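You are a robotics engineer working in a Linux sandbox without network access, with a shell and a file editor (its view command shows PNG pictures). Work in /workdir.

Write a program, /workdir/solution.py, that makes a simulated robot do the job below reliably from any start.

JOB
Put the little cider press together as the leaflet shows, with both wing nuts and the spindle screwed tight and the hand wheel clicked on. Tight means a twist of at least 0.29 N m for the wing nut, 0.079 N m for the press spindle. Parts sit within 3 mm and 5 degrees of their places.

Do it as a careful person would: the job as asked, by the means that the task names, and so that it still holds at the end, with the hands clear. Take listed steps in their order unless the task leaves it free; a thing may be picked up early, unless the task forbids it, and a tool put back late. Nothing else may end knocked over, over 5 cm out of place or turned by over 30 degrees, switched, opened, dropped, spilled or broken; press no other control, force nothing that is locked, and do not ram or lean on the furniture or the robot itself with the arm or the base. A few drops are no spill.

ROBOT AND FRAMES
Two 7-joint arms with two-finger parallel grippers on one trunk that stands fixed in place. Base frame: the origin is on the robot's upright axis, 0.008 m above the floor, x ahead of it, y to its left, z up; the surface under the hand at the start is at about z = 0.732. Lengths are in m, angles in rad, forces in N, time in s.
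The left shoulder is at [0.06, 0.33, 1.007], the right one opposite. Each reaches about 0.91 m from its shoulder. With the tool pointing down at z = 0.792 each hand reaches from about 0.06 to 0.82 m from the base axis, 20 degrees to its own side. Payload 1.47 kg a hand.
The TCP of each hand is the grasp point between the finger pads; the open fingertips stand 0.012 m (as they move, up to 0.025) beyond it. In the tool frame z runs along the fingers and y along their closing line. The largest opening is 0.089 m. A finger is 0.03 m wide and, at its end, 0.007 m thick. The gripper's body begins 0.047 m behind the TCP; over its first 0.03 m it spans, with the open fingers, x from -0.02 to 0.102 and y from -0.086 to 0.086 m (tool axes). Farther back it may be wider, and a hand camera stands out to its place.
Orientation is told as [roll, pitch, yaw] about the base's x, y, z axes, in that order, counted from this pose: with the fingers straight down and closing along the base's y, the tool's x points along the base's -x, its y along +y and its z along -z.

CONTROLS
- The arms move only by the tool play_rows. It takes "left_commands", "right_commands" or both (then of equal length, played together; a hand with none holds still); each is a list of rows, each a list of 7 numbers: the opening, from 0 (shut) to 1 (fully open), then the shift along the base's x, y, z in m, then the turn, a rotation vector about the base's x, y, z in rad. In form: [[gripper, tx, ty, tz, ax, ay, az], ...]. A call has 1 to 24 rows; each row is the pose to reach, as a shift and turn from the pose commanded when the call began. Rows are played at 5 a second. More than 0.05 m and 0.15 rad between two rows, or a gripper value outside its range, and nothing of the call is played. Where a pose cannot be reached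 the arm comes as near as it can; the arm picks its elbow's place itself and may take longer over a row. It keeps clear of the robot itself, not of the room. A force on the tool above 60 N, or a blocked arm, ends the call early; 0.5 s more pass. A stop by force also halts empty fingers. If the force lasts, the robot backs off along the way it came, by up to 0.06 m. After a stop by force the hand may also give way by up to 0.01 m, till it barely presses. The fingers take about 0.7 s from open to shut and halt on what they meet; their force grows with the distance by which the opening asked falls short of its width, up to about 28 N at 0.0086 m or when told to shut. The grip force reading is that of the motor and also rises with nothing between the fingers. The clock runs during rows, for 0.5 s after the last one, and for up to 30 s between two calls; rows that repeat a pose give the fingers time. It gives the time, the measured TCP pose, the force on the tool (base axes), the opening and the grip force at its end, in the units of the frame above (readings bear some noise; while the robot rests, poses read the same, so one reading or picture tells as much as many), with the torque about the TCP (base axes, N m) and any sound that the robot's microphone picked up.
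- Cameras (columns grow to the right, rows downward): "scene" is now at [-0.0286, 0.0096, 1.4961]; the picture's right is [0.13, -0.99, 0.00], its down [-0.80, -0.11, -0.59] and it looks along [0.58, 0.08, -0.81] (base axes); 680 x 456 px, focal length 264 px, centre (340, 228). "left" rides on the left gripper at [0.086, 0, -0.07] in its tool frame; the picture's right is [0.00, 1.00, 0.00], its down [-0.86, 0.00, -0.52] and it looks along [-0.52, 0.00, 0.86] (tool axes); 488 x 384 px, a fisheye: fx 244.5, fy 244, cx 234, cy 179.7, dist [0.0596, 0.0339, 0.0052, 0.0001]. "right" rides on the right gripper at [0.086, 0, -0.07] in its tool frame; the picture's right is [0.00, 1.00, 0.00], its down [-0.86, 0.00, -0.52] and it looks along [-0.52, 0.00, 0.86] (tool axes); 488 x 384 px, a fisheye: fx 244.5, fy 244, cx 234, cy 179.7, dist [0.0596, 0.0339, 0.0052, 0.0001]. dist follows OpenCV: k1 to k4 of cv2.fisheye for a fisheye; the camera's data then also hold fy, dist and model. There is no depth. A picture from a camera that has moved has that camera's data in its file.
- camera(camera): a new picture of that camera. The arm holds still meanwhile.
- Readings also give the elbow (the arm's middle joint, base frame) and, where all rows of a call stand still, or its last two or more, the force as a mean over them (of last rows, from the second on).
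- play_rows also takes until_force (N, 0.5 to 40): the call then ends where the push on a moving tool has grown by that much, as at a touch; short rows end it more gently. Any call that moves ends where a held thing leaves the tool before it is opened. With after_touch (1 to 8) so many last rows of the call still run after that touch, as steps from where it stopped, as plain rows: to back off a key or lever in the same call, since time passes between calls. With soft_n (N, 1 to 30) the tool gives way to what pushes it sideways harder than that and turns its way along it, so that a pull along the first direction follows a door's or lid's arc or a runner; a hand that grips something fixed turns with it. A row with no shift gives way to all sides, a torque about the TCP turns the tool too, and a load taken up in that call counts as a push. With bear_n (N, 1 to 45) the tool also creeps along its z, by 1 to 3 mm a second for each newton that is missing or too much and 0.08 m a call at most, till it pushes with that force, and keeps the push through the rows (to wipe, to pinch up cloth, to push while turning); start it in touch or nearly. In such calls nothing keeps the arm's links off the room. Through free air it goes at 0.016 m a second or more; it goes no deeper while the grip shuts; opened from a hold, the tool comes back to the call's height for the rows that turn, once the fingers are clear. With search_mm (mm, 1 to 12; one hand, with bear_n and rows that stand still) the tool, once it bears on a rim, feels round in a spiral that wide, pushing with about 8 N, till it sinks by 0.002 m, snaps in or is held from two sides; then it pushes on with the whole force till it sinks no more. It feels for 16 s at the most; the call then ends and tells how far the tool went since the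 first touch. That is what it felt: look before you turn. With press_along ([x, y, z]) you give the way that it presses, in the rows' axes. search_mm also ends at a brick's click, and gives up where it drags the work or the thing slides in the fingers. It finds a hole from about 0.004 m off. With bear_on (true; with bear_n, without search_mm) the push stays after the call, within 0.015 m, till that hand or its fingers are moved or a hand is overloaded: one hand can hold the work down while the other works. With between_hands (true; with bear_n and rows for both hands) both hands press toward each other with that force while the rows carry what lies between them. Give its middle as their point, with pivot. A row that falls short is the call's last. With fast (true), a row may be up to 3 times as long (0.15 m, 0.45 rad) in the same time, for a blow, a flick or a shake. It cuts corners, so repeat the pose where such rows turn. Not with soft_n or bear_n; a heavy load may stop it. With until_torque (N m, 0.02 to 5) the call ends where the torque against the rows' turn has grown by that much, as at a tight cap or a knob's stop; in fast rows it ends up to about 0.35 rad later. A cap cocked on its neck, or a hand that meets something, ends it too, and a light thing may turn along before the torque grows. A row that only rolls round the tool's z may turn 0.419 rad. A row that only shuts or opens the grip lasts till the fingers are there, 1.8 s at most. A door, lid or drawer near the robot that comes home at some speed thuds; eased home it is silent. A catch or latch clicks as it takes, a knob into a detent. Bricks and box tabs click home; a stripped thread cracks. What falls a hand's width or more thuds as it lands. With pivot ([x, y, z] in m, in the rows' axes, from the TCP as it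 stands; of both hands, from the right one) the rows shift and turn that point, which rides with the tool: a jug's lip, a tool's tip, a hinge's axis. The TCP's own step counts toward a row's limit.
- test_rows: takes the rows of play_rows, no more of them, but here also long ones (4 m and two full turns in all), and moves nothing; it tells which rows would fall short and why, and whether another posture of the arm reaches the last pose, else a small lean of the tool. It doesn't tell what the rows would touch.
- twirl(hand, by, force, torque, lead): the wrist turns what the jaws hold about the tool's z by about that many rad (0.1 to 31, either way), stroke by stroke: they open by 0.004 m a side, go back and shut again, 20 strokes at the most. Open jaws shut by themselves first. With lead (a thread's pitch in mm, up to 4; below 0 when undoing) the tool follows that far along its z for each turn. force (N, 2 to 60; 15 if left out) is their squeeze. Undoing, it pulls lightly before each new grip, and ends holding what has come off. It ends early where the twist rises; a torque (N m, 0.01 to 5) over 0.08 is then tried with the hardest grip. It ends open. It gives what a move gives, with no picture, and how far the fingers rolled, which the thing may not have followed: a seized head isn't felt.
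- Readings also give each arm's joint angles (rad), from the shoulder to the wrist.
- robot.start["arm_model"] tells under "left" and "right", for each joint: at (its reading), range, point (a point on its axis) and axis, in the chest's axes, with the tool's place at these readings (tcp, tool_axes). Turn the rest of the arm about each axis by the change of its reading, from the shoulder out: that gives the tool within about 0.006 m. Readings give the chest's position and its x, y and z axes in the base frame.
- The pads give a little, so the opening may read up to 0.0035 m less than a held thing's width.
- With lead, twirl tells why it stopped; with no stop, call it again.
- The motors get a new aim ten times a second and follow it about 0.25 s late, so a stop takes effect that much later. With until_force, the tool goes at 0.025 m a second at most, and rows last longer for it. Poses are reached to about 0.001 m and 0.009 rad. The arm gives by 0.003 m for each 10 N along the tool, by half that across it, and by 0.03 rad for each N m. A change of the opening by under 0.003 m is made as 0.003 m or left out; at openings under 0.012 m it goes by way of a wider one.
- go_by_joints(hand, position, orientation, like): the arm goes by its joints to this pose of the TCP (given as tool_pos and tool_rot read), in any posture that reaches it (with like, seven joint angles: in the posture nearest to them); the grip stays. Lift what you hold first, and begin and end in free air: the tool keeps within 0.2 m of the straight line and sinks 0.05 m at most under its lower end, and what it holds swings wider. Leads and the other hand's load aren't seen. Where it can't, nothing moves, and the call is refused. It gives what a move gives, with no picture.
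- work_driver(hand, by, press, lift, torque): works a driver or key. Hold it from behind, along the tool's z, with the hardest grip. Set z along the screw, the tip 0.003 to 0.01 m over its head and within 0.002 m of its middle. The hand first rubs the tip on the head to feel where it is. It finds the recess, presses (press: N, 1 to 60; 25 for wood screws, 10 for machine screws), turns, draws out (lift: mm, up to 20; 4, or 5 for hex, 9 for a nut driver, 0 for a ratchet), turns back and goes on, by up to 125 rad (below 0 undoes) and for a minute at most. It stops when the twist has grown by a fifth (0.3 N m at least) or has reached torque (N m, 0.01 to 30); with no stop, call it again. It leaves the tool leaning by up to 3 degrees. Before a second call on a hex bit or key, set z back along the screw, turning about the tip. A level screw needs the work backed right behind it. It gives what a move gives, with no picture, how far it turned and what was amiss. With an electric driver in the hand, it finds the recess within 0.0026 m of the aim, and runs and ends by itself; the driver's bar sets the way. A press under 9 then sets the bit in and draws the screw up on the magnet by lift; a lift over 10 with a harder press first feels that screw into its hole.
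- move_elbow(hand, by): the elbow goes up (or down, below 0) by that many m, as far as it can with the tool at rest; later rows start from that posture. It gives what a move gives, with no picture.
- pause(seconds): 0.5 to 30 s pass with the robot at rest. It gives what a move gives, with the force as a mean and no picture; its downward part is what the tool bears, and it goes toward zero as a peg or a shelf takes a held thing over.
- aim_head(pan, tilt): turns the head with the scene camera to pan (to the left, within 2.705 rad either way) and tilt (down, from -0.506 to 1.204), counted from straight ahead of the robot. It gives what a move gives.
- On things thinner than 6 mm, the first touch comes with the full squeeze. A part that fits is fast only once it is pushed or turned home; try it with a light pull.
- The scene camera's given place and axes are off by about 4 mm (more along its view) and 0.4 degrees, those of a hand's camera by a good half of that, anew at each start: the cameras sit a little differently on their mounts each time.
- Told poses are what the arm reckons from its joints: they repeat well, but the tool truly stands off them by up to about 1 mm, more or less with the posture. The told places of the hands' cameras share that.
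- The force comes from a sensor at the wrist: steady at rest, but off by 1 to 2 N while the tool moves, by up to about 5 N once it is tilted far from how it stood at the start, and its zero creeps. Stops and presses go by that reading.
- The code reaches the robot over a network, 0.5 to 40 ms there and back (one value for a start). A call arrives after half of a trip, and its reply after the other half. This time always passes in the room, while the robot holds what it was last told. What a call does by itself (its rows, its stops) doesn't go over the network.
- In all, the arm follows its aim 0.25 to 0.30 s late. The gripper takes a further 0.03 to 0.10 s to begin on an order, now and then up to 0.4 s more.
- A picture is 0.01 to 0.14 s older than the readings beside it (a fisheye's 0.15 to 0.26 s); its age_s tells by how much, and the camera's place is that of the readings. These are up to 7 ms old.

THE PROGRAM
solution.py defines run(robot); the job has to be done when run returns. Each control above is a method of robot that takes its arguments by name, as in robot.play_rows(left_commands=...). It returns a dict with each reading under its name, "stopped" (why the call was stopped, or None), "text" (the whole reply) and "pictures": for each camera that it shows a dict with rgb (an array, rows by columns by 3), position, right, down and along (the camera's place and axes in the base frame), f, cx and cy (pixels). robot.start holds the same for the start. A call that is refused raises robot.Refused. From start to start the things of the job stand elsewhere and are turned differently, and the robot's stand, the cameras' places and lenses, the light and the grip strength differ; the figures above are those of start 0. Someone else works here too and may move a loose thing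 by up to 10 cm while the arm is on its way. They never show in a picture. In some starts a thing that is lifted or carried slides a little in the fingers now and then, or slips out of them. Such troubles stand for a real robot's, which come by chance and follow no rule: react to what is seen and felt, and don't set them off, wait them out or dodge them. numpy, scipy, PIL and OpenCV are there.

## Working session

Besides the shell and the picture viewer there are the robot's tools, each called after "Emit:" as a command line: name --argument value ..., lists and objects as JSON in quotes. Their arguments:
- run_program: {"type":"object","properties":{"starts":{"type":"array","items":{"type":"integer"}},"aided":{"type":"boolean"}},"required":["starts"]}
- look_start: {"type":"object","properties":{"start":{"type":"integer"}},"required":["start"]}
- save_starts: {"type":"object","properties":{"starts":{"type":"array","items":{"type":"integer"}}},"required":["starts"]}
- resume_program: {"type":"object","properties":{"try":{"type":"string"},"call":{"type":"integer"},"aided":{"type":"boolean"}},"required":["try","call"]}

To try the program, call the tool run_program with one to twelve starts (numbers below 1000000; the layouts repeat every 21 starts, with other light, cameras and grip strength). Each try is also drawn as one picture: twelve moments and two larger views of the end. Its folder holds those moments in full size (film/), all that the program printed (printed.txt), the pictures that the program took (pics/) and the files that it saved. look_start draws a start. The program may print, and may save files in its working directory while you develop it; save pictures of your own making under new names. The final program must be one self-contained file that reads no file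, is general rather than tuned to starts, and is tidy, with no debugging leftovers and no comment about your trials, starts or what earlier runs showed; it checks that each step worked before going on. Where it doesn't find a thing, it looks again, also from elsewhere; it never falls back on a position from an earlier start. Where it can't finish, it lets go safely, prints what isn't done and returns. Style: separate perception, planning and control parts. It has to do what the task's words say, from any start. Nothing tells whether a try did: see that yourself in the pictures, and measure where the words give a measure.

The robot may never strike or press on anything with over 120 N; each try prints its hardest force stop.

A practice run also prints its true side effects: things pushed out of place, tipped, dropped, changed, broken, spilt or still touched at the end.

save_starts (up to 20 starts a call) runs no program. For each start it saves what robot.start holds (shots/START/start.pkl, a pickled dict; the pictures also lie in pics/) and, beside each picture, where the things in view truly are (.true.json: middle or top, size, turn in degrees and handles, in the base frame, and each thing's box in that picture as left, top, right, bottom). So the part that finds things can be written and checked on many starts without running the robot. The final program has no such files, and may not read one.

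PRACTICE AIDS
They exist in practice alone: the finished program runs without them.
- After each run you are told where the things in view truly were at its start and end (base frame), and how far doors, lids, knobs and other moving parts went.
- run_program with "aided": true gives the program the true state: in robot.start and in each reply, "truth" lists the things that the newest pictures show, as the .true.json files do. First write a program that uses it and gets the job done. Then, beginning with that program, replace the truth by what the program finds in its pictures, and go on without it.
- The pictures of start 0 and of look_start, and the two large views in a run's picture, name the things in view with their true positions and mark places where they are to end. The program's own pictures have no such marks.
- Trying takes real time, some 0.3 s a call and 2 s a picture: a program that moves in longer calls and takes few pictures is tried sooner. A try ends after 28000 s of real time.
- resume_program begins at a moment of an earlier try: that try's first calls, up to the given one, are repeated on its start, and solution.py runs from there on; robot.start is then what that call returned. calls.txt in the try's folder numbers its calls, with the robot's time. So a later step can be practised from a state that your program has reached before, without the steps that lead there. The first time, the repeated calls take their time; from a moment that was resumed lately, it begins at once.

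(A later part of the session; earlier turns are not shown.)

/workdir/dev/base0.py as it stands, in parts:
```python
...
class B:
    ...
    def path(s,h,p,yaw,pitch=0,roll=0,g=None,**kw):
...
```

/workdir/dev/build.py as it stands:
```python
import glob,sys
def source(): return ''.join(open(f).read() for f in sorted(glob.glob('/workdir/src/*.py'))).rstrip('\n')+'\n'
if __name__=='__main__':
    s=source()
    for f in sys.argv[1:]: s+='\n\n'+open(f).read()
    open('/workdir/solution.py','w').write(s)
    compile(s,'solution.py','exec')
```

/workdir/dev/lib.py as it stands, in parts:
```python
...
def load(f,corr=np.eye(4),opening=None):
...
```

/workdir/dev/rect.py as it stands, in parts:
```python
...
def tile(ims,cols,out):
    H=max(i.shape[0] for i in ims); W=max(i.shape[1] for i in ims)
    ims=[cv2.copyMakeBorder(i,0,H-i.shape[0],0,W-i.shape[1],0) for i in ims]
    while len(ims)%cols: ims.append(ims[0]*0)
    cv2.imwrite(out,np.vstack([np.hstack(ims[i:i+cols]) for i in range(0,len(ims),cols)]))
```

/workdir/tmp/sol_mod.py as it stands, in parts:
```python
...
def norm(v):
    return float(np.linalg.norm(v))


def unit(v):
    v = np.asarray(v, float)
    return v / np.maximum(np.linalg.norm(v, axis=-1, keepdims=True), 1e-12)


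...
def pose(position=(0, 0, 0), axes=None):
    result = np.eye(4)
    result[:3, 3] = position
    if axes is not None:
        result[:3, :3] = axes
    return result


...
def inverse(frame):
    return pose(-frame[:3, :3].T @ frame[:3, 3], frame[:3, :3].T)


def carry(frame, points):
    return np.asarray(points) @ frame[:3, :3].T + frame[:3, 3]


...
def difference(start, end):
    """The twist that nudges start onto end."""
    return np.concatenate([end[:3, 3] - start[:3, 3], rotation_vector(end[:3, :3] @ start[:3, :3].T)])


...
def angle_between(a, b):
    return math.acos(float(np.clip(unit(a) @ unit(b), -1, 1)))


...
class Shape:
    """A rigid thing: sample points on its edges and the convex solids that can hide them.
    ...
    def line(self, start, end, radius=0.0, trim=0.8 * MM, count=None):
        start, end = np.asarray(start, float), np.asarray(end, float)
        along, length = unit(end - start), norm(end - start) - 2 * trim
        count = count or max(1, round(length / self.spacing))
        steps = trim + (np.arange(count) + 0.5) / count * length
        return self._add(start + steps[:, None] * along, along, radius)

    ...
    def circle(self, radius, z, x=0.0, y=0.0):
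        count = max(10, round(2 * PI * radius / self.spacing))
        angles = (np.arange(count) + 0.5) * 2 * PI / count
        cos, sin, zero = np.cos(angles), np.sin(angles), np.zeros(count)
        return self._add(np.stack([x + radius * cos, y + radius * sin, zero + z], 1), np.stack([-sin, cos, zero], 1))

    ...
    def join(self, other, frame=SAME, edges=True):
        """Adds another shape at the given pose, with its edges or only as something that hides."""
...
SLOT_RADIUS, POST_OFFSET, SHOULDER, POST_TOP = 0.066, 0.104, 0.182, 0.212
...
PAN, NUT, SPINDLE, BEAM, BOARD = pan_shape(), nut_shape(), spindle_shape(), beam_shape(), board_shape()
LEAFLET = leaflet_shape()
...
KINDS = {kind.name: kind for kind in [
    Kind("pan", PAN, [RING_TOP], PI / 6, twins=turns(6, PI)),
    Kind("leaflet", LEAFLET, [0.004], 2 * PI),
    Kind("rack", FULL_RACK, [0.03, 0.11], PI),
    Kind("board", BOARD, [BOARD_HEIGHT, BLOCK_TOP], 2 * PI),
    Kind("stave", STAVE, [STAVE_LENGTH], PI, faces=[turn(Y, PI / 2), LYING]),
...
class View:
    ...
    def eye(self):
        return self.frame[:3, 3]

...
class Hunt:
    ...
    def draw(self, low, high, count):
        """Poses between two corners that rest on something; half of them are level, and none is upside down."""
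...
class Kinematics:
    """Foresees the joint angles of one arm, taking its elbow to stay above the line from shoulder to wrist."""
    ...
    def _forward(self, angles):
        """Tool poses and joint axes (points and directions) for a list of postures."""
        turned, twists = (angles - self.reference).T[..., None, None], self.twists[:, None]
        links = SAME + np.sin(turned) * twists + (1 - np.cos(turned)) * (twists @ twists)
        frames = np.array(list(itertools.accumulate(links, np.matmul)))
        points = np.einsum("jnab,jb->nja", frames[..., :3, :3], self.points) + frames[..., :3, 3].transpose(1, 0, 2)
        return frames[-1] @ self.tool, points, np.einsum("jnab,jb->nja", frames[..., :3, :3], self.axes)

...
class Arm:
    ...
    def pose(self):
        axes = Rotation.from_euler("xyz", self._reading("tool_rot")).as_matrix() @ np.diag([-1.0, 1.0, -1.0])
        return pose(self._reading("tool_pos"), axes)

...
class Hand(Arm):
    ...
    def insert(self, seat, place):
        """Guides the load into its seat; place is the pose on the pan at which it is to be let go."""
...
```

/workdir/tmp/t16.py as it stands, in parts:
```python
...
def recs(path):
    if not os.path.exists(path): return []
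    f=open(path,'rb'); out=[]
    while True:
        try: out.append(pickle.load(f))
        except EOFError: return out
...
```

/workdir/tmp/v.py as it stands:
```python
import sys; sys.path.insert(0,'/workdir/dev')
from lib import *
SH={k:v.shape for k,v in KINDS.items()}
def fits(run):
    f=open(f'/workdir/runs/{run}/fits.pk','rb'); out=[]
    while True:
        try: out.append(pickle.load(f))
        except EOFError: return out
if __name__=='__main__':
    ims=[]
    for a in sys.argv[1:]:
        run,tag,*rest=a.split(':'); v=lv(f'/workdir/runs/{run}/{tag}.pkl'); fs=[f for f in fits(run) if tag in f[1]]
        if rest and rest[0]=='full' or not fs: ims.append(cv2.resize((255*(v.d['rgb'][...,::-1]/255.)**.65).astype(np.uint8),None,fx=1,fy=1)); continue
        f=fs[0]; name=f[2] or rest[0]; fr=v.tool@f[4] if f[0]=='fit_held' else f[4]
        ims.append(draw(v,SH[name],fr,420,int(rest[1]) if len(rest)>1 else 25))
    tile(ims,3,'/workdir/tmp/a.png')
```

```bash
cd /workdir && cat > tmp/t51.py <<'EOF'
import sys; sys.path.insert(0,'/workdir/tmp'); sys.path.insert(0,'/workdir/dev')
from t16 import *
import glob
for run,a,b in [('048_start160',802,812),('048_start150',788,800),('042_start110',748,760),('042_start108',803,807),('036_start39',796,800),('048_start152',1060,1063),('044_start110',538,541),('042_start127',816,824)]:
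    d='/workdir/runs/'+run; print(run)
    st=[s for s in sorted(glob.glob(d+'/state*.pk')) if int(s[-7:-3])<=a][-1]; table,pan,mounted,_=pickle.load(open(st,'rb'))['layout']
    pts=[carry(pan@f,NUT.skin) for n,f in mounted if n=='nut']+[carry(pan,[(x,0,POST_TOP) for x in (-POST_OFFSET,POST_OFFSET)])]
    pts=np.vstack(pts)
    for r in recs(d+'/calls.pk'):
        if a<=r[0]<=b:
            q=carry(inverse(r[4]),pts); q=q[q[:,2]<-.05]; top=q[np.argsort(-q[:,0])[:1]]
            posts=carry(inverse(r[4])@pan,[(x,0,POST_TOP) for x in (-POST_OFFSET,POST_OFFSET)])
            print(' ',r[0],'nearest',top[0]*1000,'z range %.0f %.0f'%(q[:,2].min()*1000,q[:,2].max()*1000),'post',posts[np.argmin(posts[:,2])]*1000,'F',r[6],'T',(r[7]*100).round(),'stop' if r[9] else '')
EOF
python3 tmp/t51.py
```

```text
048_start160
  802 nearest [-44.03 -20.88 -71.65] z range -84 -63 post [-55.62   0.41 -75.06] F [ 0.2 -1.4  0.4] T [-13.  -5.  -3.] 
  803 nearest [-43.17 -21.31 -71.71] z range -84 -63 post [-54.78  -0.05 -75.15] F [-0.1 -2.8  0.3] T [-14.   2.  -9.] 
  804 nearest [-40.83 -22.25 -71.45] z range -84 -63 post [-52.4   -0.98 -74.98] F [-0.5 -3.5 -0.3] T [-12.   2. -16.] stop
  805 nearest [-44.08 -20.25 -71.66] z range -84 -63 post [-55.7    0.99 -75.21] F [ 1.4 -2.2 -1.3] T [0. 3. 4.] 
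  806 nearest [-44.04 -19.31 -71.75] z range -84 -63 post [-55.62   1.97 -75.2 ] F [ 0.6 -0.7 -1. ] T [0. 5. 5.] 
  807 nearest [-43.8  -20.56 -70.35] z range -83 -62 post [-55.4    0.71 -73.78] F [ 0.7 -0.9 -0.8] T [-1.  4.  6.] 
  808 nearest [-38.75 -20.68 -71.8 ] z range -84 -63 post [-50.33   0.6  -75.21] F [ 0.  -0.9  0.6] T [-3.  1. -3.] stop
  809 nearest [-40.78 -21.42 -70.54] z range -83 -62 post [-52.36  -0.14 -73.95] F [ 0.7 -0.8 -0.9] T [0. 4. 7.] 
  810 nearest [-40.9  -21.52 -70.78] z range -83 -62 post [-52.48  -0.26 -74.34] F [ 0.5 -0.7 -1. ] T [2. 4. 5.] 
  811 nearest [-38.52 -21.47 -71.71] z range -84 -63 post [-50.16  -0.22 -75.14] F [ 0.5 -0.6  0.2] T [-1.  3.  3.] stop
  812 nearest [-40.59 -20.41 -71.5 ] z range -84 -63 post [-52.05   0.9  -75.12] F [ 1.2 -3.2 -1.8] T [ 2.  6. -1.] 
048_start150
  788 nearest [-51.17  21.04 -62.63] z range -79 -55 post [-63.65   0.57 -67.49] F [ 0.5 -0.6 -1.2] T [-9. 10. 10.] 
  790 nearest [-44.04  20.13 -64.15] z range -80 -56 post [-56.38  -0.5  -68.77] F [ 0.4 -0.4 -1.2] T [-10.  10.   9.] 
  791 nearest [-31.21  20.09 -67.97] z range -84 -60 post [-43.72  -0.47 -72.42] F [ 0.6 -1.1 -0.9] T [-14.   9.  11.] stop
  792 nearest [-34.18  20.67 -67.19] z range -84 -59 post [-46.51   0.09 -72.01] F [ 0.8 -0.6 -0.7] T [-15.   9.  13.] 
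  793 nearest [-32.22  19.73 -67.13] z range -83 -59 post [-44.5   -0.93 -71.75] F [ 0.4 -0.5 -1.2] T [-8.  9. 10.] 
  794 nearest [-34.3   20.68 -66.49] z range -83 -59 post [-46.82   0.19 -71.21] F [ 0.3 -0.3 -1.2] T [-9.  9.  8.] 
  795 nearest [-28.41  19.83 -68.44] z range -85 -60 post [-40.96  -0.69 -72.98] F [ 0.9 -0.4 -1.3] T [-7. 12. 18.] stop
  796 nearest [-30.89  19.32 -68.22] z range -84 -60 post [-43.21  -1.3  -72.9 ] F [ 0.4 -2.6 -2. ] T [-6. 11. 18.] 
  797 nearest [-29.53  19.2  -68.33] z range -84 -60 post [-41.83  -1.45 -72.96] F [ 0.4 -2.2 -0.4] T [-17.  11.  19.] stop
  798 nearest [-32.82  21.29 -67.82] z range -84 -60 post [-45.16   0.68 -72.52] F [ 2.3 -2.2 -1.3] T [-10.   9.  28.] 
  799 nearest [-32.88  21.72 -67.65] z range -84 -60 post [-45.34   1.17 -72.25] F [ 3.1 -1.2 -0.8] T [-9.  6. 22.] 
  800 nearest [-32.77  21.87 -67.65] z range -84 -60 post [-45.24   1.33 -72.29] F [ 3.4 -1.1 -0.8] T [-7.  5. 23.] 
042_start110
  749 nearest [-52.75 -20.29 -61.01] z range -83 -55 post [-66.79  -1.54 -68.11] F [-1.9 -4.1  2.4] T [-27. -19. -32.] 
  750 nearest [-53.3  -18.96 -60.9 ] z range -83 -55 post [-67.2   -0.14 -68.07] F [-2.  -4.   2.2] T [-26. -20. -33.] 
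  751 nearest [-46.71 -19.44 -63.85] z range -86 -57 post [-60.8   -0.67 -70.76] F [-1.8 -3.8  3.9] T [-41. -25. -31.] stop
  752 nearest [-48.21 -19.07 -63.52] z range -86 -57 post [-62.17  -0.29 -70.67] F [-2.2 -4.2  2.2] T [-26. -19. -36.] 
  753 nearest [-48.34 -21.53 -62.96] z range -85 -57 post [-62.21  -2.74 -70.27] F [-1.9 -5.7  2.9] T [-33. -21. -34.] 
  754 nearest [-49.71 -19.97 -63.23] z range -85 -57 post [-63.75  -1.15 -70.15] F [-2.  -6.2  3.7] T [-35. -18. -31.] 
  755 nearest [-48.2  -20.23 -63.42] z range -85 -57 post [-62.25  -1.42 -70.32] F [-2.2 -6.9  2.1] T [-39. -20. -33.] stop
  756 nearest [-51.34 -19.39 -64.73] z range -87 -59 post [-65.33  -0.67 -72.  ] F [-1.9 -4.2  1.9] T [-20. -17. -32.] 
  757 nearest [-50.8  -18.74 -63.37] z range -85 -57 post [-64.77   0.08 -70.38] F [-1.9 -4.   2.5] T [-29. -19. -31.] 
  758 nearest [-46.69 -18.33 -64.28] z range -86 -58 post [-60.81   0.47 -71.06] F [-1.5 -3.9  4.4] T [-50. -26. -28.] stop
  759 nearest [-47.4  -20.63 -63.28] z range -86 -57 post [-61.23  -1.83 -70.64] F [-2.3 -4.   2.1] T [-24. -22. -38.] 
  760 nearest [-48.95 -21.33 -62.4 ] z range -85 -56 post [-63.02  -2.64 -69.57] F [-2.4 -4.1  2.5] T [-29. -23. -39.] 
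042_start108
  803 nearest [-43.45  20.01 -62.74] z range -80 -55 post [-56.17  -0.25 -67.89] F [-1.4  1.5 -0.2] T [-23. -12. -14.] 
  804 nearest [-45.59  21.09 -62.12] z range -79 -55 post [-58.15   0.73 -67.29] F [-1.7  1.2 -0.5] T [-17. -12. -19.] 
  805 nearest [-27.01  19.93 -67.5 ] z range -84 -60 post [-39.57  -0.46 -72.56] F [-0.8 -0.5  0.5] T [-31. -11.  -7.] stop
  806 nearest [-27.03  19.95 -67.53] z range -84 -60 post [-39.57  -0.45 -72.57] F [-0.2 -1.  -0.2] T [-25. -10.  -1.] 
  807 nearest [-27.14  19.97 -67.52] z range -84 -60 post [-39.67  -0.44 -72.55] F [-1.   0.7  0.7] T [-26. -11.  -7.] 
036_start39
  796 nearest [-58.78 -13.44 -65.53] z range -71 -50 post [-69.02   0.3  -63.37] F [-0.1  0.7 -1.4] T [-4.  1.  2.] 
  797 nearest [-57.58 -12.52 -66.02] z range -72 -50 post [-67.82   1.22 -63.86] F [ 0.   0.7 -1.3] T [-4.  1.  3.] 
  798 nearest [-34.54 -12.24 -76.4 ] z range -82 -61 post [-44.66   1.6  -74.26] F [0.  0.4 0.4] T [-1.  2. -3.] stop
  799 nearest [-34.56 -11.94 -76.45] z range -82 -61 post [-44.67   1.9  -74.31] F [-0.2  0.6 -0.1] T [-4. -1.  1.] 
  800 nearest [-70.81 -11.72 -60.02] z range -66 -50 post [-80.94   2.12 -57.91] F [-0.1  0.7 -0.2] T [-2.  0.  3.] 
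048_start152
  1060 nearest [-75.95  -0.26 -64.83] z range -65 -65 post [-75.95  -0.26 -64.83] F [-0.5 -0.1 -0.9] T [-5. -5. -5.] 
  1061 nearest [-76.74   1.82 -64.15] z range -64 -64 post [-76.74   1.82 -64.15] F [-0.6 -0.4 -1.1] T [-1. -5. -7.] 
  1062 nearest [-57.53   0.24 -71.5 ] z range -71 -71 post [-57.53   0.24 -71.5 ] F [-0.4 -0.2 -1. ] T [-3. -5. -4.] 
  1063 nearest [-57.43   0.24 -71.54] z range -72 -72 post [-57.43   0.24 -71.54] F [-0.5 -0.2  0.5] T [-2. -5. -5.] 
044_start110
  538 nearest [-58.     0.6  -63.49] z range -63 -63 post [-58.     0.6  -63.49] F [ 0.2 -0.3 -2.3] T [-5. -2.  1.] 
  539 nearest [-57.88   0.8  -62.75] z range -63 -63 post [-57.88   0.8  -62.75] F [ 0.7 -0.6 -2. ] T [ 0.  2. -7.] 
  540 nearest [-39.15   1.8  -70.48] z range -70 -70 post [-39.15   1.8  -70.48] F [0.3 0.  0.1] T [-5.  2. -6.] 
  541 nearest [-39.03   1.72 -70.66] z range -71 -71 post [-39.03   1.72 -70.66] F [ 0.8 -0.1 -0.4] T [-1.  3. -8.] 
042_start127Traceback (most recent call last):
  File "/workdir/tmp/t51.py", line 13, in <module>
    print(' ',r[0],'nearest',top[0]*1000,'z range %.0f %.0f'%(q[:,2].min()*1000,q[:,2].max()*1000),'post',posts[np.argmin(posts[:,2])]*1000,'F',r[6],'T',(r[7]*100).round(),'stop' if r[9] else '')
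                             ~~~^^^
IndexError: index 0 is out of bounds for axis 0 with size 0
```

```bash
cd /workdir && grep -n "fit_screw" runs/048_start160/printed.txt runs/042_start110/printed.txt | cut -c1-200; cat > tmp/t52.py <<'EOF'
import sys; sys.path.insert(0,'/workdir/tmp'); sys.path.insert(0,'/workdir/dev')
from t16 import *
import glob
ims=[]
for a in sys.argv[1:]:
    run,tag,at=a.split(':'); d='/workdir/runs/'+run
    st=[s for s in sorted(glob.glob(d+'/state*.pk')) if int(s[-7:-3])<=int(at)][-1]; table,pan,mounted,_=pickle.load(open(st,'rb'))['layout']
    S=Shape()
    for n,f in mounted:
        if n in ('nut','beam'): S.join(KINDS[n].shape,f)
    ims.append(draw(lv(f'{d}/{tag}.pkl'),S,pan,700,25))
tile(ims,2,'/workdir/tmp/a.png')
EOF
grep -n "fit_seated" runs/042_start110/printed.txt | tail -2 | cut -c1-60;  python3 tmp/t52.py 048_start160:v0894r:800 048_start160:v0896r:800; ls runs/048_start160/film
```

```text
runs/048_start160/printed.txt:234:   fit_screw  v0541r sup 0.55 n 150 at [527.3 -62.  950.7] d [-0.5 -0.8  6.1] [  0.2  -0.1 104.5]
runs/048_start160/printed.txt:239:   fit_screw  v0614r v0616r sup 0.58 n 289 at [526.8 -62.7 943.1] d [-0.2 -0.7 -1.6] [-0.3  0.  78.2]
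runs/048_start160/printed.txt:255:   fit_screw  v0650r sup 0.50 n 148 at [458.  134.5 951.2] d [-0.5 -0.7  6.1] [ -0.3  -0.1 148.1]
runs/048_start160/printed.txt:260:   fit_screw  v0727r v0729r sup 0.59 n 286 at [457.8 134.7 943.4] d [-0.2 -0.5 -1.8] [ -0.1  -0.2 121.7]
runs/048_start160/printed.txt:318:   fit_screw  v0898r sup 0.56 n 148 at [492.   37.6 953.8] d [0.5 0.4 8.8] [-0.3  0.1 -0. ]
runs/048_start160/printed.txt:323:   fit_screw  v0955r v0957r sup 0.56 n 243 at [491.9  37.2 943.7] d [ 0.2  0.1 -0.9] [ 0.5 -0.5  0. ]
runs/042_start110/printed.txt:238:   fit_screw  v0533r sup 0.58 n 148 at [567.9 -62.3 939.7] d [ 0.4 -0.2  7.8] [ 0.1  0.1 90.2]
runs/042_start110/printed.txt:243:   fit_screw  v0608r v0610r sup 0.58 n 287 at [567.9 -62.2 931.7] d [ 0.  -0.1 -1.2] [ 0.1  0.2 63.1]
runs/042_start110/printed.txt:260:   fit_screw  v0650l sup 0.55 n 158 at [540.8 143.5 939.7] d [-0.5  0.7  7.2] [ -0.2   0.2 149.2]
runs/042_start110/printed.txt:266:   fit_screw  v0727l v0729l sup 0.61 n 285 at [540.8 143.  931.6] d [-1.   0.2 -1.1] [  0.4  -0.3 124.5]
runs/042_start110/printed.txt:301:   fit_screw  v0826r sup 0.52 n 146 at [554.1  40.8 941.2] d [ 0.2 -0.2  8.6] [-0.2 -0.3 -0. ]
runs/042_start110/printed.txt:307:   fit_screw  v0897r v0899r sup 0.58 n 241 at [554.2  40.9 932. ] d [-0.  -0.1 -0.7] [0.3 0.7 0.3]
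297:   fit_seated  v0822r v0824r sup 0.60 n 263 at [554.2  3
319:   fit_seated  v0929r v0931r sup 0.48 n 439 at [553.9  4
00_0s.png
01_83s.png
02_139s.png
03_200s.png
04_315s.png
05_498s.png
06_765s.png
07_998s.png
08_1229s.png
09_1443s.png
10_1778s.png
11_2048s.png
```

View /workdir/tmp/a.png

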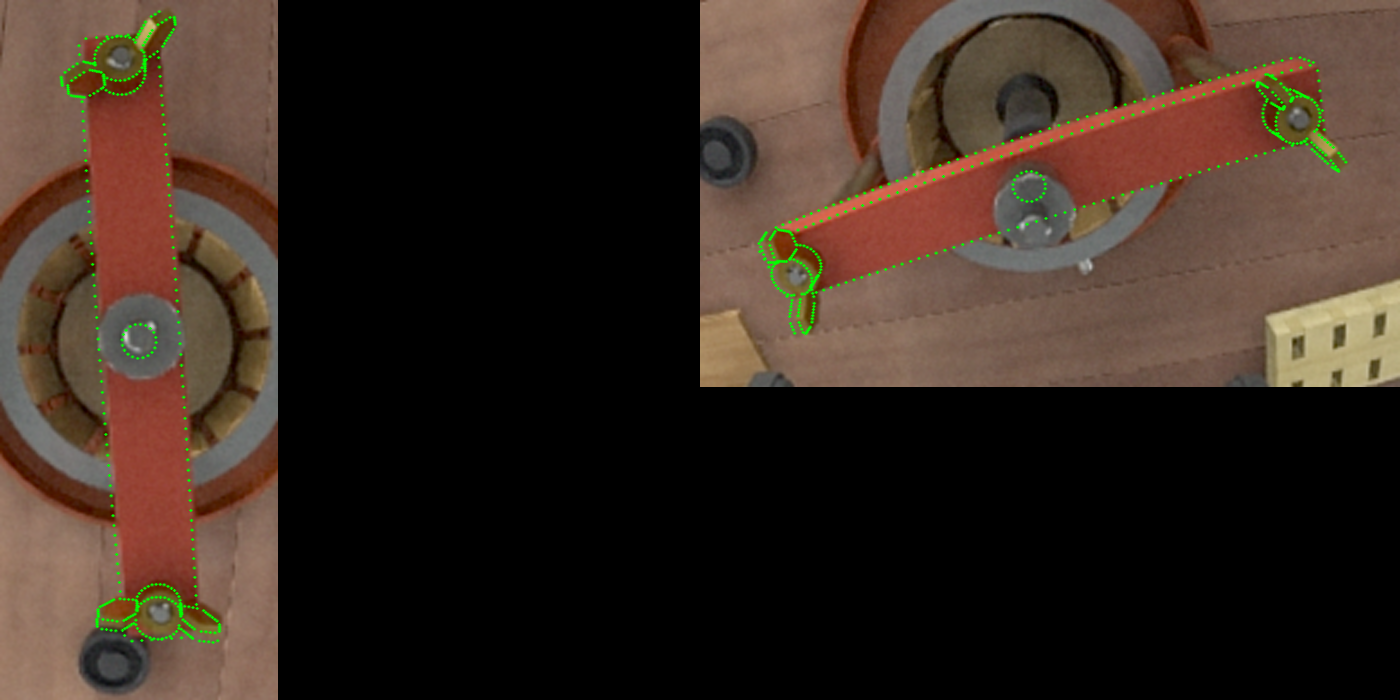

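```bash
cd /workdir && ls runs/005_start0 | head -30; cat > tmp/t53.py <<'EOF'
import sys; sys.path.insert(0,'/workdir/tmp'); sys.path.insert(0,'/workdir/dev')
from t16 import *
import glob
d='/workdir/runs/048_start160'; st=pickle.load(open(d+'/state0729.pk','rb')); table,pan,mounted,things=st['layout']
print(table,[(n,(f[:3,3]*1000).round()) for n,f,*_ in things])
K=Kinematics(st['start'],'right')
for r in recs(d+'/calls.pk'):
    if 734<=r[0]<=736:
        print(r[0],r[4][:3,3]*1000,'x',r[4][:3,0].round(2).tolist(),'z',r[4][:3,2].round(2).tolist(),r[5].round(2).tolist(),r[10]); print(K._forward(r[5][None])[1][0]*1000)
EOF
python3 tmp/t53.py; grep -l "arm was blocked" runs/*/printed.txt
```

```text
calls.txt
film.png
g_front_10.pkl
g_front_49.pkl
g_front_open.pkl
g_side_10.pkl
g_side_open.pkl
printed.txt
self_0.pkl
self_10.pkl
self_49.pkl
self_open.pkl
solution.py
0.7460902225559224 [('leaflet', array([848.,  92., 748.])), ('rack', array([704., 393., 747.])), ('board', array([ 808., -238.,  747.])), ('wheel', array([ 530., -205.,  745.])), ('spindle', array([ 849., -136.,  761.]))]
734 [779.1 -95.9 894.1] x [0.61, -0.34, 0.72] z [0.62, -0.36, -0.7] [0.96, 1.0, -0.82, 1.32, -0.07, 0.59, 1.16] []
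[[  60.4  -329.98 1007.  ]
 [  60.4  -329.98 1007.  ]
 [ 200.22 -127.88 1166.56]
 [ 242.87 -133.71 1136.46]
 [ 573.17  -57.92 1044.33]
 [ 573.17  -57.92 1044.33]
 [ 686.56  -43.1   998.54]]
735 [789.6 -86.3 868.1] x [0.57, -0.36, 0.74] z [0.66, -0.33, -0.67] [0.96, 1.07, -0.82, 1.3, -0.06, 0.5, 1.23] []
[[  60.4  -329.98 1007.  ]
 [  60.4  -329.98 1007.  ]
 [ 208.1  -119.64 1147.69]
 [ 249.48 -127.84 1116.39]
 [ 577.09  -56.43 1011.95]
 [ 577.09  -56.43 1011.95]
 [ 690.78  -35.95  969.22]]
736 [789.2 -90.6 906.8] x [0.57, -0.36, 0.74] z [0.66, -0.34, -0.67] [0.96, 1.0, -0.83, 1.3, -0.07, 0.56, 1.19] []
[[  60.4  -329.98 1007.  ]
 [  60.4  -329.98 1007.  ]
 [ 201.64 -127.13 1164.34]
 [ 244.33 -133.76 1134.46]
 [ 576.03  -56.67 1048.64]
 [ 576.03  -56.67 1048.64]
 [ 690.75  -38.63 1007.59]]
runs/036_start50/printed.txt
runs/043_start117/printed.txt
runs/048_start160/printed.txt
```

View /workdir/runs/048_start160/film/10_1778s.png

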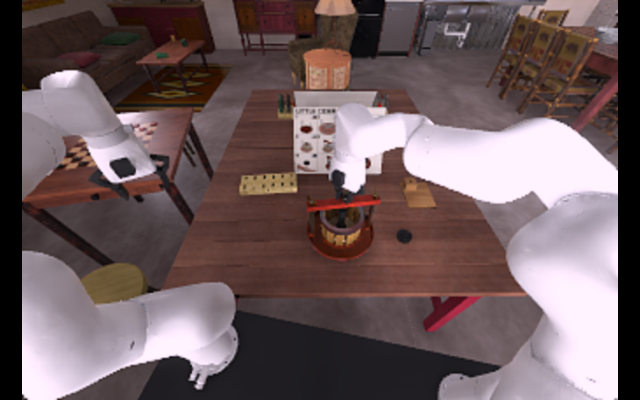

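```bash
cd /workdir && grep "arm was blocked" runs/036_start50/printed.txt runs/043_start117/printed.txt | cut -c1-100; cat > tmp/t54.py <<'EOF'
import sys; sys.path.insert(0,'/workdir/tmp'); sys.path.insert(0,'/workdir/dev')
from t16 import *
import glob
out=[]
for d in sorted(glob.glob('/workdir/runs/0[34]*')):
    R=recs(d+'/calls.pk'); S=sorted(glob.glob(d+'/state*.pk'))
    if not R or not S: continue
    sts=[(int(s[-7:-3]),pickle.load(open(s,'rb'))) for s in S]
    if 'start' not in sts[0][1]: continue
    K={s:Kinematics(sts[0][1]['start'],s) for s in ('left','right')}
    best=[]
    for r in R:
        st=[s for n,s in sts if n<=r[0]]
        if not st: continue
        table,pan,mounted,things=st[-1]['layout']
        if pan is None or 'drawing' in st[-1]['label']: continue
        P=K[r[1]]._forward(r[5][None])[1][0]
        arm=np.vstack([np.linspace(P[3],P[4],12),np.linspace(P[4],P[6],4)])
        top=carry(pan,np.linspace((-POST_OFFSET,0,.222),(POST_OFFSET,0,.222),9))
        dist=np.linalg.norm(arm[:,None]-top,axis=2)
        lf=[carry(f,LEAFLET.skin) for n,f,*_ in things if n=='leaflet'][0][::7]
        dl=np.linalg.norm(arm[:,None]-lf,axis=2)
        best.append((round(dist.min()*1000),r[0],int(dist.min(1).argmin()),st[-1]['label'][9:],round(dl.min()*1000),int(dl.min(1).argmin())))
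    if best: out.append((min(best),d[14:],min(b[4:]+b[1:2] for b in best)))
for o in sorted(out)[:14]: print(o)
print(sorted((o[2],o[1]) for o in out)[:6])
EOF
python3 tmp/t54.py
cat > tmp/t55.py <<'EOF'
import sys; sys.path.insert(0,'/workdir/dev')
from lib import *
ims=[]
for n in ('g_front_open','g_side_open'):
    d=pickle.load(open(f'/workdir/runs/005_start0/{n}.pkl','rb')); print(d.keys())
    rgb=d['rgb'] if 'rgb' in d else d['picture']['rgb']
    ims.append(cv2.resize(rgb[...,::-1],None,fx=1.5,fy=1.5))
tile(ims,2,'/workdir/tmp/a.png')
EOF
python3 tmp/t55.py
```

```text
runs/036_start50/printed.txt:   #330 r ! stopped in row 10 (right hand): the arm was blocked (hand o
runs/036_start50/printed.txt:   #331 r ! stopped in row 9 (right hand): the arm was blocked (hand on
runs/043_start117/printed.txt:   #337 l ! stopped in row 2 (left hand): the arm was blocked (forearm
((3, 86, 15, 'the plate', 363, 15), '041_start125', (145, 15, 690))
((4, 87, 15, 'the plate', 357, 15), '037_start59', (150, 15, 1224))
((7, 82, 15, 'the plate', 357, 15), '042_start106', (137, 15, 482))
((7, 87, 15, 'the plate', 420, 15), '041_start121', (149, 15, 890))
((7, 94, 15, 'the plate', 363, 15), '042_start111', (158, 15, 769))
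((7, 94, 15, 'the plate', 394, 15), '041_start118', (174, 15, 336))
((7, 99, 15, 'the plate', 412, 15), '042_start112', (166, 15, 695))
((7, 109, 15, 'the plate', 428, 15), '048_start158', (168, 15, 966))
((7, 121, 15, 'the plate', 321, 15), '035_start52', (144, 15, 711))
((8, 79, 15, 'the plate', 352, 15), '042_start113', (172, 15, 882))
((8, 80, 15, 'the plate', 420, 15), '035_start49', (163, 15, 775))
((8, 81, 15, 'the plate', 419, 15), '037_start70', (168, 15, 676))
((8, 83, 15, 'the plate', 353, 15), '042_start108', (137, 15, 899))
((8, 83, 15, 'the plate', 373, 15), '048_start150', (122, 15, 956))
[((122, 15, 956), '048_start150'), ((124, 15, 747), '035_start46'), ((126, 15, 707), '042_start109'), ((129, 15, 787), '036_start50'), ((135, 15, 619), '035_start51'), ((135, 15, 685), '041_start124')]
dict_keys(['position', 'right', 'down', 'along', 'f', 'cx', 'cy', 'fy', 'dist', 'model', 'age_s', 'rgb', 'truth', 'read'])
dict_keys(['position', 'right', 'down', 'along', 'f', 'cx', 'cy', 'fy', 'dist', 'model', 'age_s', 'rgb', 'truth', 'read'])
```

View /workdir/tmp/a.png

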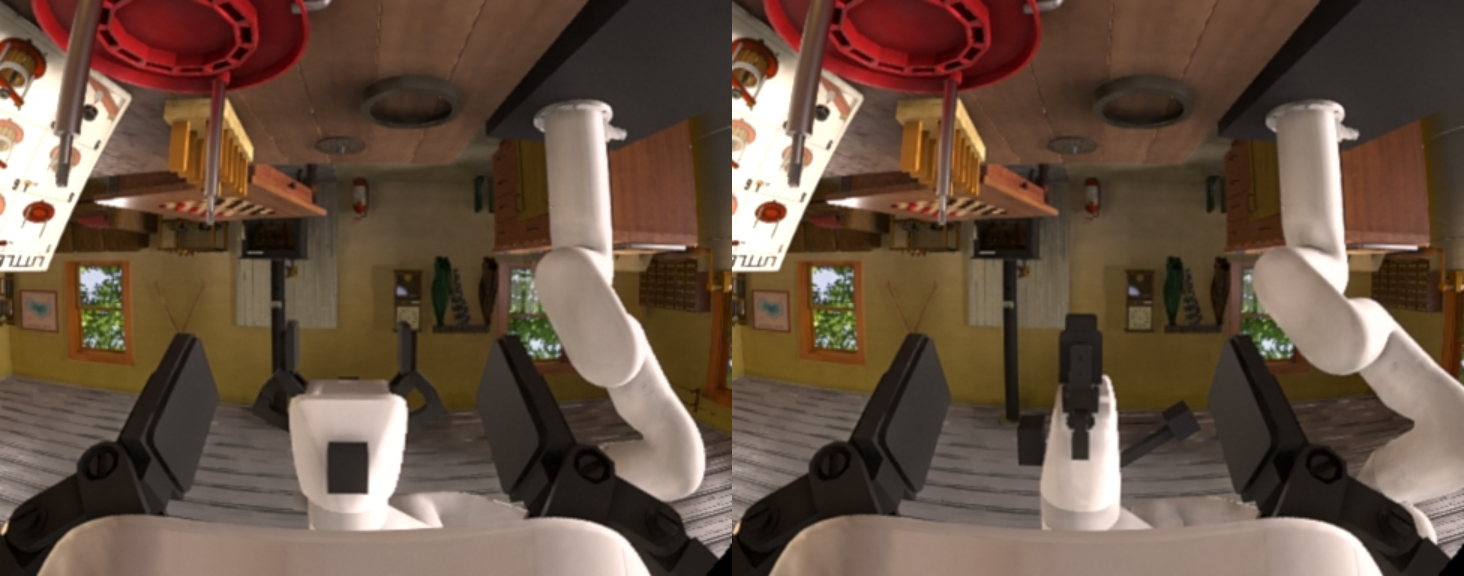

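```bash
cd /workdir && cat > tmp/t56.py <<'EOF'
import sys; sys.path.insert(0,'/workdir/tmp'); sys.path.insert(0,'/workdir/dev')
from t16 import *
import glob
for run,z,a,b in [('048_start160',806,802,828),('048_start150',790,791,863),('042_start110',750,751,812)]:
    d='/workdir/runs/'+run; R={r[0]:r for r in recs(d+'/calls.pk')}
    st=[s for s in sorted(glob.glob(d+'/state*.pk')) if int(s[-7:-3])<=a][-1]; table,pan,mounted,_=pickle.load(open(st,'rb'))['layout']
    A=[];B=[]
    for n in range(a,b):
        if n in R:
            r=R[n]; F=r[4][:3,:3].T@(r[6]-R[z][6]); T=r[4][:3,:3].T@(r[7]-R[z][7])
            if 1.5<norm(F)<8: A.append(np.cross(np.eye(3),F).T); B.append(T); Fm=F
    p,res,*_=np.linalg.lstsq(np.vstack(A),np.concatenate(B),rcond=None)
    print(run,R[a][1],len(A),'contact',p*1000,'res',np.sqrt(res/len(A)/3)*100,'F',Fm)
    for n,f in mounted:
        if n=='nut': print('   tips',(carry(inverse(R[a+2][4])@pan@f,[(-.021,0,.02),(.021,0,.02)])*1000).ravel())
EOF
python3 tmp/t56.py; sed -i 's/arm=np.vstack.*/arm=np.linspace(P[3],P[4],12)/; s/(-POST_OFFSET,0,.222),(POST_OFFSET,0,.222),9)/(-POST_OFFSET,0,.222),(POST_OFFSET,0,.222),2)/' tmp/t54.py; python3 tmp/t54.py;  grep "arm was blocked" runs/043_start117/printed.txt | cut -c1-150
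```

```text
048_start160 right 21 contact [-49.51  14.48 -81.38] res [2.09] F [ 1.12 -1.29 -2.37]
   tips [-46.9   19.63 -80.9  -44.4  -21.5  -72.76]
   tips [ 11.99  16.47 134.54   6.36 -19.21 113.1 ]
048_start150 right 47 contact [-27.66 -27.26 -48.65] res [5.58] F [-0.92 -0.11 -2.33]
   tips [-35.9   19.16 -68.21 -39.92 -20.94 -80.04]
   tips [ 34.84  20.26 128.2   30.3  -19.32 114.93]
042_start110 right 19 contact [-36.72  22.93 -25.14] res [7.28] F [0.11 4.61 0.65]
   tips [-59.42  15.79 -82.05 -52.1  -21.37 -63.91]
   tips [ 29.45  17.77 129.44  20.19 -17.18 108.07]
((21, 1368, 9, 'the spindle', 376, 11), '048_start159', (292, 11, 1379))
((25, 1081, 9, 'the spindle', 364, 11), '037_start55', (276, 11, 463))
((27, 645, 8, 'the nut', 276, 11), '042_start127', (256, 11, 537))
((32, 691, 9, 'the nut', 322, 11), '041_start114', (252, 11, 701))
((35, 570, 8, 'the nut', 307, 11), '048_start156', (263, 11, 581))
((39, 608, 9, 'the nut', 326, 11), '035_start51', (253, 11, 619))
((41, 1117, 7, 'the nut', 297, 11), '037_start70', (275, 11, 677))
((43, 682, 10, 'the nut', 384, 11), '042_start112', (282, 11, 694))
((44, 736, 8, 'the nut', 317, 11), '035_start46', (245, 11, 747))
((44, 873, 8, 'the spindle', 388, 11), '041_start117', (306, 11, 383))
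((45, 759, 10, 'the nut', 384, 11), '035_start49', (274, 11, 513))
((46, 471, 9, 'the nut', 319, 11), '042_start106', (255, 11, 482))
((47, 185, 10, 'the beam', 456, 11), '043_start117', (387, 11, 359))
((47, 867, 8, 'the nut', 318, 11), '048_start151', (270, 11, 879))
[((176, 11, 899), '041_start121'), ((214, 11, 956), '048_start150'), ((223, 11, 899), '042_start108'), ((229, 11, 982), '041_start125'), ((231, 11, 788), '036_start50'), ((235, 11, 505), '037_start58')]
   #337 l ! stopped in row 2 (left hand): the arm was blocked (forearm on something outside); the commanded pose is now the measured one
```

```bash
cd /workdir && cat > tmp/t54.py <<'EOF'
import sys; sys.path.insert(0,'/workdir/tmp'); sys.path.insert(0,'/workdir/dev')
from t16 import *
import glob
out=[]
for d in sorted(glob.glob('/workdir/runs/0[34]*')):
    R=recs(d+'/calls.pk'); S=sorted(glob.glob(d+'/state*.pk'))
    if not R or not S: continue
    sts=[(int(s[-7:-3]),pickle.load(open(s,'rb'))) for s in S]
    if 'start' not in sts[0][1]: continue
    K={s:Kinematics(sts[0][1]['start'],s) for s in ('left','right')}
    for r in R:
        st=[s for n,s in sts if n<=r[0]]
        if not st: continue
        table,pan,mounted,things=st[-1]['layout']
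        if pan is None or 'drawing' in st[-1]['label']: continue
        _,P,A=K[r[1]]._forward(r[5][None]); P,A=P[0],A[0]
        tops=[carry(pan,[(-POST_OFFSET,0,POST_TOP),(POST_OFFSET,0,POST_TOP)])]+[carry(pan@f,[(-.021,0,.021),(.021,0,.021)]) for n,f in mounted if n=='nut']
        along=unit(P[4]-P[3]); F=pose(P[4],np.array([along,A[5],np.cross(along,A[5])]).T)
        for q in carry(inverse(F),np.vstack(tops)):
            if norm(q[1:])<.13 and -.3<q[0]<.06: out.append((*q*1000,'blocked' in str(r[9]),d[14:],r[0]))
pickle.dump(out,open('/workdir/tmp/fore.pk','wb'))
print([o for o in out if o[3]])
ims=[]
for lo,hi in ((-300,-170),(-170,-110),(-110,-50),(-50,0),(0,60)):
    im=np.full((300,300,3),255,np.uint8); cv2.line(im,(150,0),(150,300),(200,200,200)); cv2.line(im,(0,150),(300,150),(200,200,200)); cv2.circle(im,(150,150),45,(200,200,200)); cv2.putText(im,f'{lo}..{hi}',(5,15),0,.5,0)
    for o in out:
        if lo<=o[0]<hi: cv2.circle(im,(int(150+o[1]),int(150-o[2])),4 if o[3] else 1,(0,0,255) if o[3] else (0,0,0),-1)
    ims.append(im)
tile(ims,5,'/workdir/tmp/a.png')
EOF
python3 tmp/t54.py
```

```text
[(np.float64(-66.41061840682671), np.float64(84.5113081558942), np.float64(-10.854816921402222), True, '043_start117', 337), (np.float64(-33.74677169892568), np.float64(52.55250813946455), np.float64(-42.26637174979708), True, '048_start160', 735), (np.float64(-16.162825950236158), np.float64(40.99914809216587), np.float64(-34.026822793416954), True, '048_start160', 735), (np.float64(-56.089238161992405), np.float64(53.200482291707154), np.float64(-39.878945619960746), True, '048_start160', 735)]
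```

View /workdir/tmp/a.png

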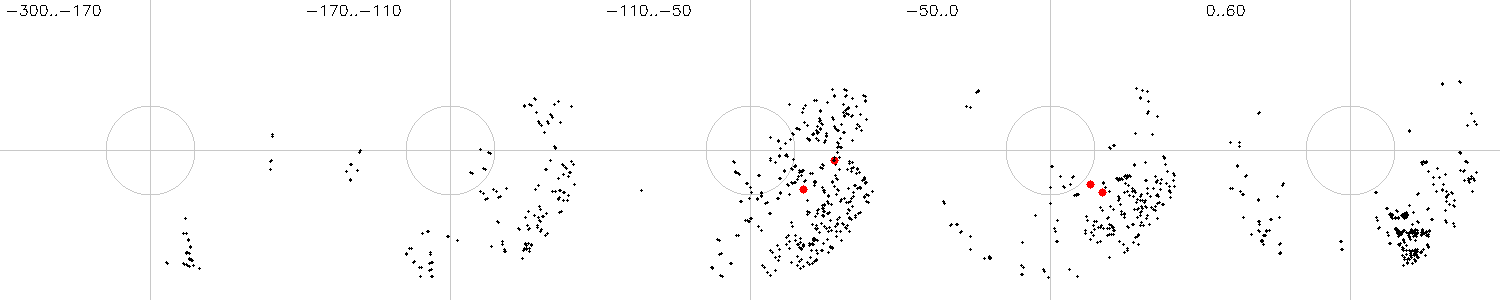

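```bash
cd /workdir && sed -i 's/along=unit(P\[4\]-P\[3\]);/along=A[4]*np.sign(A[4]@(P[4]-P[3]));/' tmp/t54.py && cat >> tmp/t54.py <<'EOF'
print(K['right'].points*1000); np.set_printoptions(precision=2); print(K['right'].axes)
for o in sorted(out,key=lambda o:norm(o[:3]))[:8]: print(np.round(o[:3]),o[3:])
EOF
python3 tmp/t54.py | cut -c1-150
```

```text
[(np.float64(-56.939836213601176), np.float64(84.5113081558942), np.float64(-23.326255484986458), True, '043_start117', 337), (np.float64(-22.89541597
[[  59.7  -330.12 1006.9 ]
 [  59.7  -330.12 1006.9 ]
 [  32.58 -391.21 1292.2 ]
 [  77.59 -366.12 1301.8 ]
 [ 376.54 -184.31 1271.5 ]
 [ 376.54 -184.31 1271.5 ]
 [ 440.16 -142.53 1174.6 ]]
[[ 0.    0.    1.  ]
 [-0.91  0.41  0.  ]
 [-0.09 -0.21  0.97]
 [-0.5   0.85  0.13]
 [ 0.8   0.52 -0.3 ]
 [-0.55  0.84  0.  ]
 [-0.    0.   -1.  ]]
[-26.   2. -22.] (False, '037_start55', 1082)
[-26.   2. -22.] (False, '037_start55', 1081)
[-21.  22. -33.] (False, '037_start70', 1101)
[-21.  24. -32.] (False, '037_start70', 1098)
[-17.  13. -41.] (False, '035_start49', 759)
[-16.  15. -42.] (False, '035_start49', 756)
[-19.  21. -40.] (False, '042_start112', 682)
[-19.  21. -40.] (False, '042_start112', 683)
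```

View /workdir/tmp/a.png

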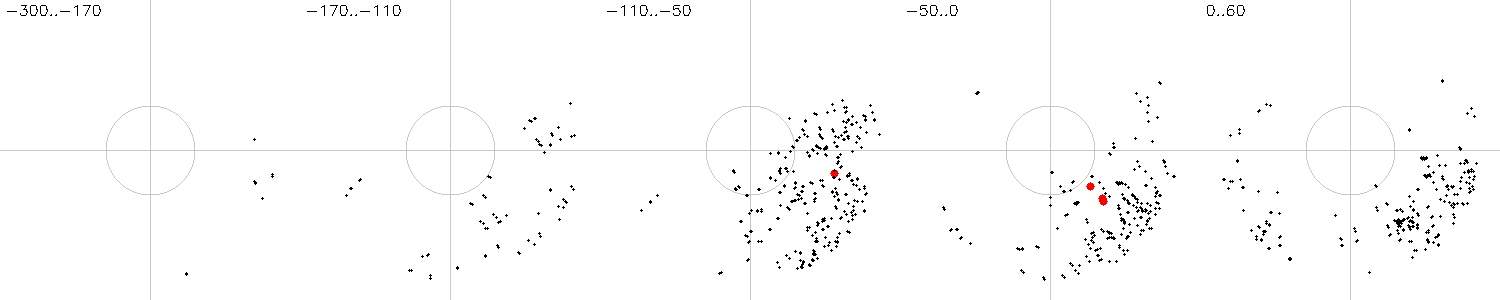

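```bash
cd /workdir && cat > tmp/t57.py <<'EOF'
import sys; sys.path.insert(0,'/workdir/tmp'); sys.path.insert(0,'/workdir/dev')
from t16 import *
out=pickle.load(open('/workdir/tmp/fore.pk','rb')); seen={}
def dist(o): return norm([max(o[0],0),o[1],o[2]])
for o in sorted(out,key=dist):
    F=[(int(f[1][0][1:5]),f) for f in recs('/workdir/runs/'+o[4]+'/fits.pk') if f[0]=='fit_press'] if dist(o)<90 else []
    nx=[(n,f) for n,f in F if n>o[5]]
    if nx and (o[4],nx[0][0]) not in seen:
        seen[o[4],nx[0][0]]=1; f=nx[0][1]; d=difference(f[3],nx[min(1,len(nx)-1)][1][4])
        R={r[0]:r for r in recs('/workdir/runs/'+o[4]+'/calls.pk')}; r=R[o[5]]
        print(np.round(o[:3]),o[3:],'moved',d[:2]*1000,'%.1f'%np.degrees(d[5]),'tcp',(r[4][:3,3]*1000).round(),'tilt %.0f'%np.degrees(angle_between(r[4][:3,2],-Z)),'w %.0f'%(r[8]*1000),'j3 %.1f'%r[5][2])
EOF
python3 tmp/t57.py | head -50
```

```text
[-74.  21.  -3.] (False, '042_start127', 645) moved [-0.39 -0.61] -0.2 tcp [ 778. -181.  764.] tilt 43 w 60 j3 -0.8
[-26.   2. -22.] (False, '037_start55', 1082) moved [-1.82 -2.29] -1.6 tcp [780. -97. 828.] tilt 46 w 89 j3 -1.0
[-53. -17. -21.] (False, '048_start159', 1368) moved [ 0.31 -0.1 ] 0.0 tcp [776. -23. 817.] tilt 46 w 89 j3 -1.0
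[-57.  29.  -3.] (False, '041_start114', 691) moved [ 0.13 -0.24] 0.0 tcp [ 783. -211.  806.] tilt 46 w 89 j3 -1.1
[-72.  35.  -8.] (False, '042_start107', 950) moved [0.11 0.14] 0.0 tcp [ 802. -206.  815.] tilt 46 w 89 j3 -0.9
[-21.  22. -33.] (False, '037_start70', 1101) moved [-0.74 -0.71] -0.5 tcp [701. -32. 831.] tilt 46 w 89 j3 -1.0
[-85.  25. -31.] (False, '035_start51', 608) moved [0.12 0.02] 0.1 tcp [ 783. -212.  808.] tilt 46 w 89 j3 -1.1
[-63.  43.   3.] (False, '043_start107', 615) moved [1.52 0.15] -0.0 tcp [ 802. -206.  814.] tilt 46 w 89 j3 -0.9
[-17.  13. -41.] (False, '035_start49', 759) moved [-0.71 -1.34] -0.7 tcp [698. -34. 827.] tilt 46 w 89 j3 -0.9
[-19.  21. -40.] (False, '042_start112', 682) moved [-0.28  0.56] -0.0 tcp [696. -35. 820.] tilt 46 w 89 j3 -0.8
[-53.  -3. -46.] (False, '041_start117', 873) moved [-0.01 -0.59] -0.1 tcp [752. -34. 816.] tilt 46 w 89 j3 -1.0
[-58.  47.   9.] (False, '044_start107', 973) moved [ 1.35 -0.05] 0.1 tcp [ 802. -205.  813.] tilt 46 w 89 j3 -0.9
[-46.  41. -27.] (False, '041_start125', 829) moved [ 0.26 -0.23] 0.2 tcp [750. -69. 761.] tilt 34 w 64 j3 -0.0
[-64.  34. -36.] (False, '035_start46', 736) moved [-0.25  0.4 ] 0.2 tcp [ 764. -125.  817.] tilt 46 w 89 j3 -0.9
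[-67.  40.  32.] (False, '041_start118', 781) moved [-0.64 -0.41] 0.1 tcp [ 838. -126.  778.] tilt 43 w 46 j3 -0.5
[-81.  50.  12.] (False, '048_start154', 1148) moved [-0.56 -0.21] 0.1 tcp [754. -68. 770.] tilt 52 w 60 j3 -0.1
[-59.  30. -43.] (False, '048_start151', 867) moved [0.01 0.01] -0.1 tcp [ 763. -124.  817.] tilt 46 w 89 j3 -0.8
[ -8.  41. -37.] (True, '048_start160', 735) moved [ 1.81 -1.9 ] -0.2 tcp [790. -86. 868.] tilt 48 w 89 j3 -0.8
[ 36.  26. -35.] (False, '048_start161', 1343) moved [0.43 0.  ] -0.0 tcp [ 611. -115.  756.] tilt 2 w 73 j3 -0.4
[-32.  60.  -4.] (False, '036_start39', 286) moved [0.26 0.12] -0.2 tcp [ 695. -126.  840.] tilt 46 w 89 j3 -1.1
[-51.   8. -60.] (False, '042_start127', 527) moved [-0.06  0.3 ] -0.0 tcp [ 731. -176.  810.] tilt 46 w 89 j3 -1.1
[-36.  27. -55.] (False, '042_start106', 471) moved [0.21 0.16] 0.1 tcp [ 731. -174.  811.] tilt 46 w 88 j3 -0.9
[-69.  48. -44.] (False, '037_start70', 925) moved [-0.06 -0.21] 0.1 tcp [ 721. -141.  844.] tilt 46 w 89 j3 -1.2
[  8. -14. -66.] (False, '037_start65', 401) moved [-1.74 -0.68] 0.2 tcp [667.  -3. 782.] tilt 17 w 40 j3 -0.1
[-61.  40. -59.] (False, '035_start49', 541) moved [ 0.48 -0.07] 0.1 tcp [ 713. -105.  840.] tilt 46 w 89 j3 -1.1
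[-58.  76.   1.] (False, '042_start106', 596) moved [-0.46  0.32] -0.1 tcp [ 778. -183.  766.] tilt 34 w 46 j3 -0.4
[-51.  64. -44.] (False, '041_start119', 597) moved [-0.22 -0.37] -0.1 tcp [ 669. -228.  763.] tilt 34 w 36 j3 -0.7
[-98.  73. -36.] (False, '048_start150', 982) moved [-0.23  0.43] 0.0 tcp [ 813. -267.  845.] tilt 46 w 89 j3 -0.9
[-69.  65. -49.] (False, '035_start51', 500) moved [0.07 0.2 ] 0.1 tcp [ 774. -116.  760.] tilt 26 w 46 j3 -0.3
[-68.  65. -51.] (False, '041_start114', 589) moved [-0.05 -0.36] 0.1 tcp [ 775. -116.  761.] tilt 26 w 60 j3 -0.3
[ 26.  67. -40.] (False, '048_start152', 1425) moved [-0.51 -1.32] -0.7 tcp [ 692. -117.  756.] tilt 2 w 56 j3 -0.2
[-70.  57. -64.] (False, '044_start112', 473) moved [-0.7   1.67] 0.0 tcp [707. -20. 816.] tilt 46 w 89 j3 -0.2
[-61.  -5. -86.] (False, '041_start121', 868) moved [1.33 0.04] 0.2 tcp [692.  37. 833.] tilt 46 w 89 j3 -1.0
[-134.   86.   10.] (False, '041_start119', 989) moved [-0.13 -0.14] -0.1 tcp [ 807. -344.  806.] tilt 46 w 89 j3 -1.1
[-125.   56.  -66.] (False, '042_start112', 520) moved [ 0.07 -0.05] 0.0 tcp [ 741. -124.  844.] tilt 46 w 88 j3 -1.1
[-31.  85. -20.] (False, '041_start124', 677) moved [ 0.12 -0.3 ] 0.0 tcp [ 740. -190.  815.] tilt 46 w 89 j3 -0.1
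[ 24. -72. -42.] (False, '034_start35', 315) moved [-0.13  0.18] 0.2 tcp [606. 206. 763.] tilt 17 w 40 j3 -0.3
[ 45.  60. -47.] (False, '036_start50', 600) moved [-0.98  0.3 ] 0.1 tcp [ 583. -157.  771.] tilt 8 w 64 j3 0.2
[-49.  74. -48.] (False, '048_start158', 988) moved [-0.07 -0.09] -0.1 tcp [697. -54. 822.] tilt 46 w 89 j3 -0.1
```

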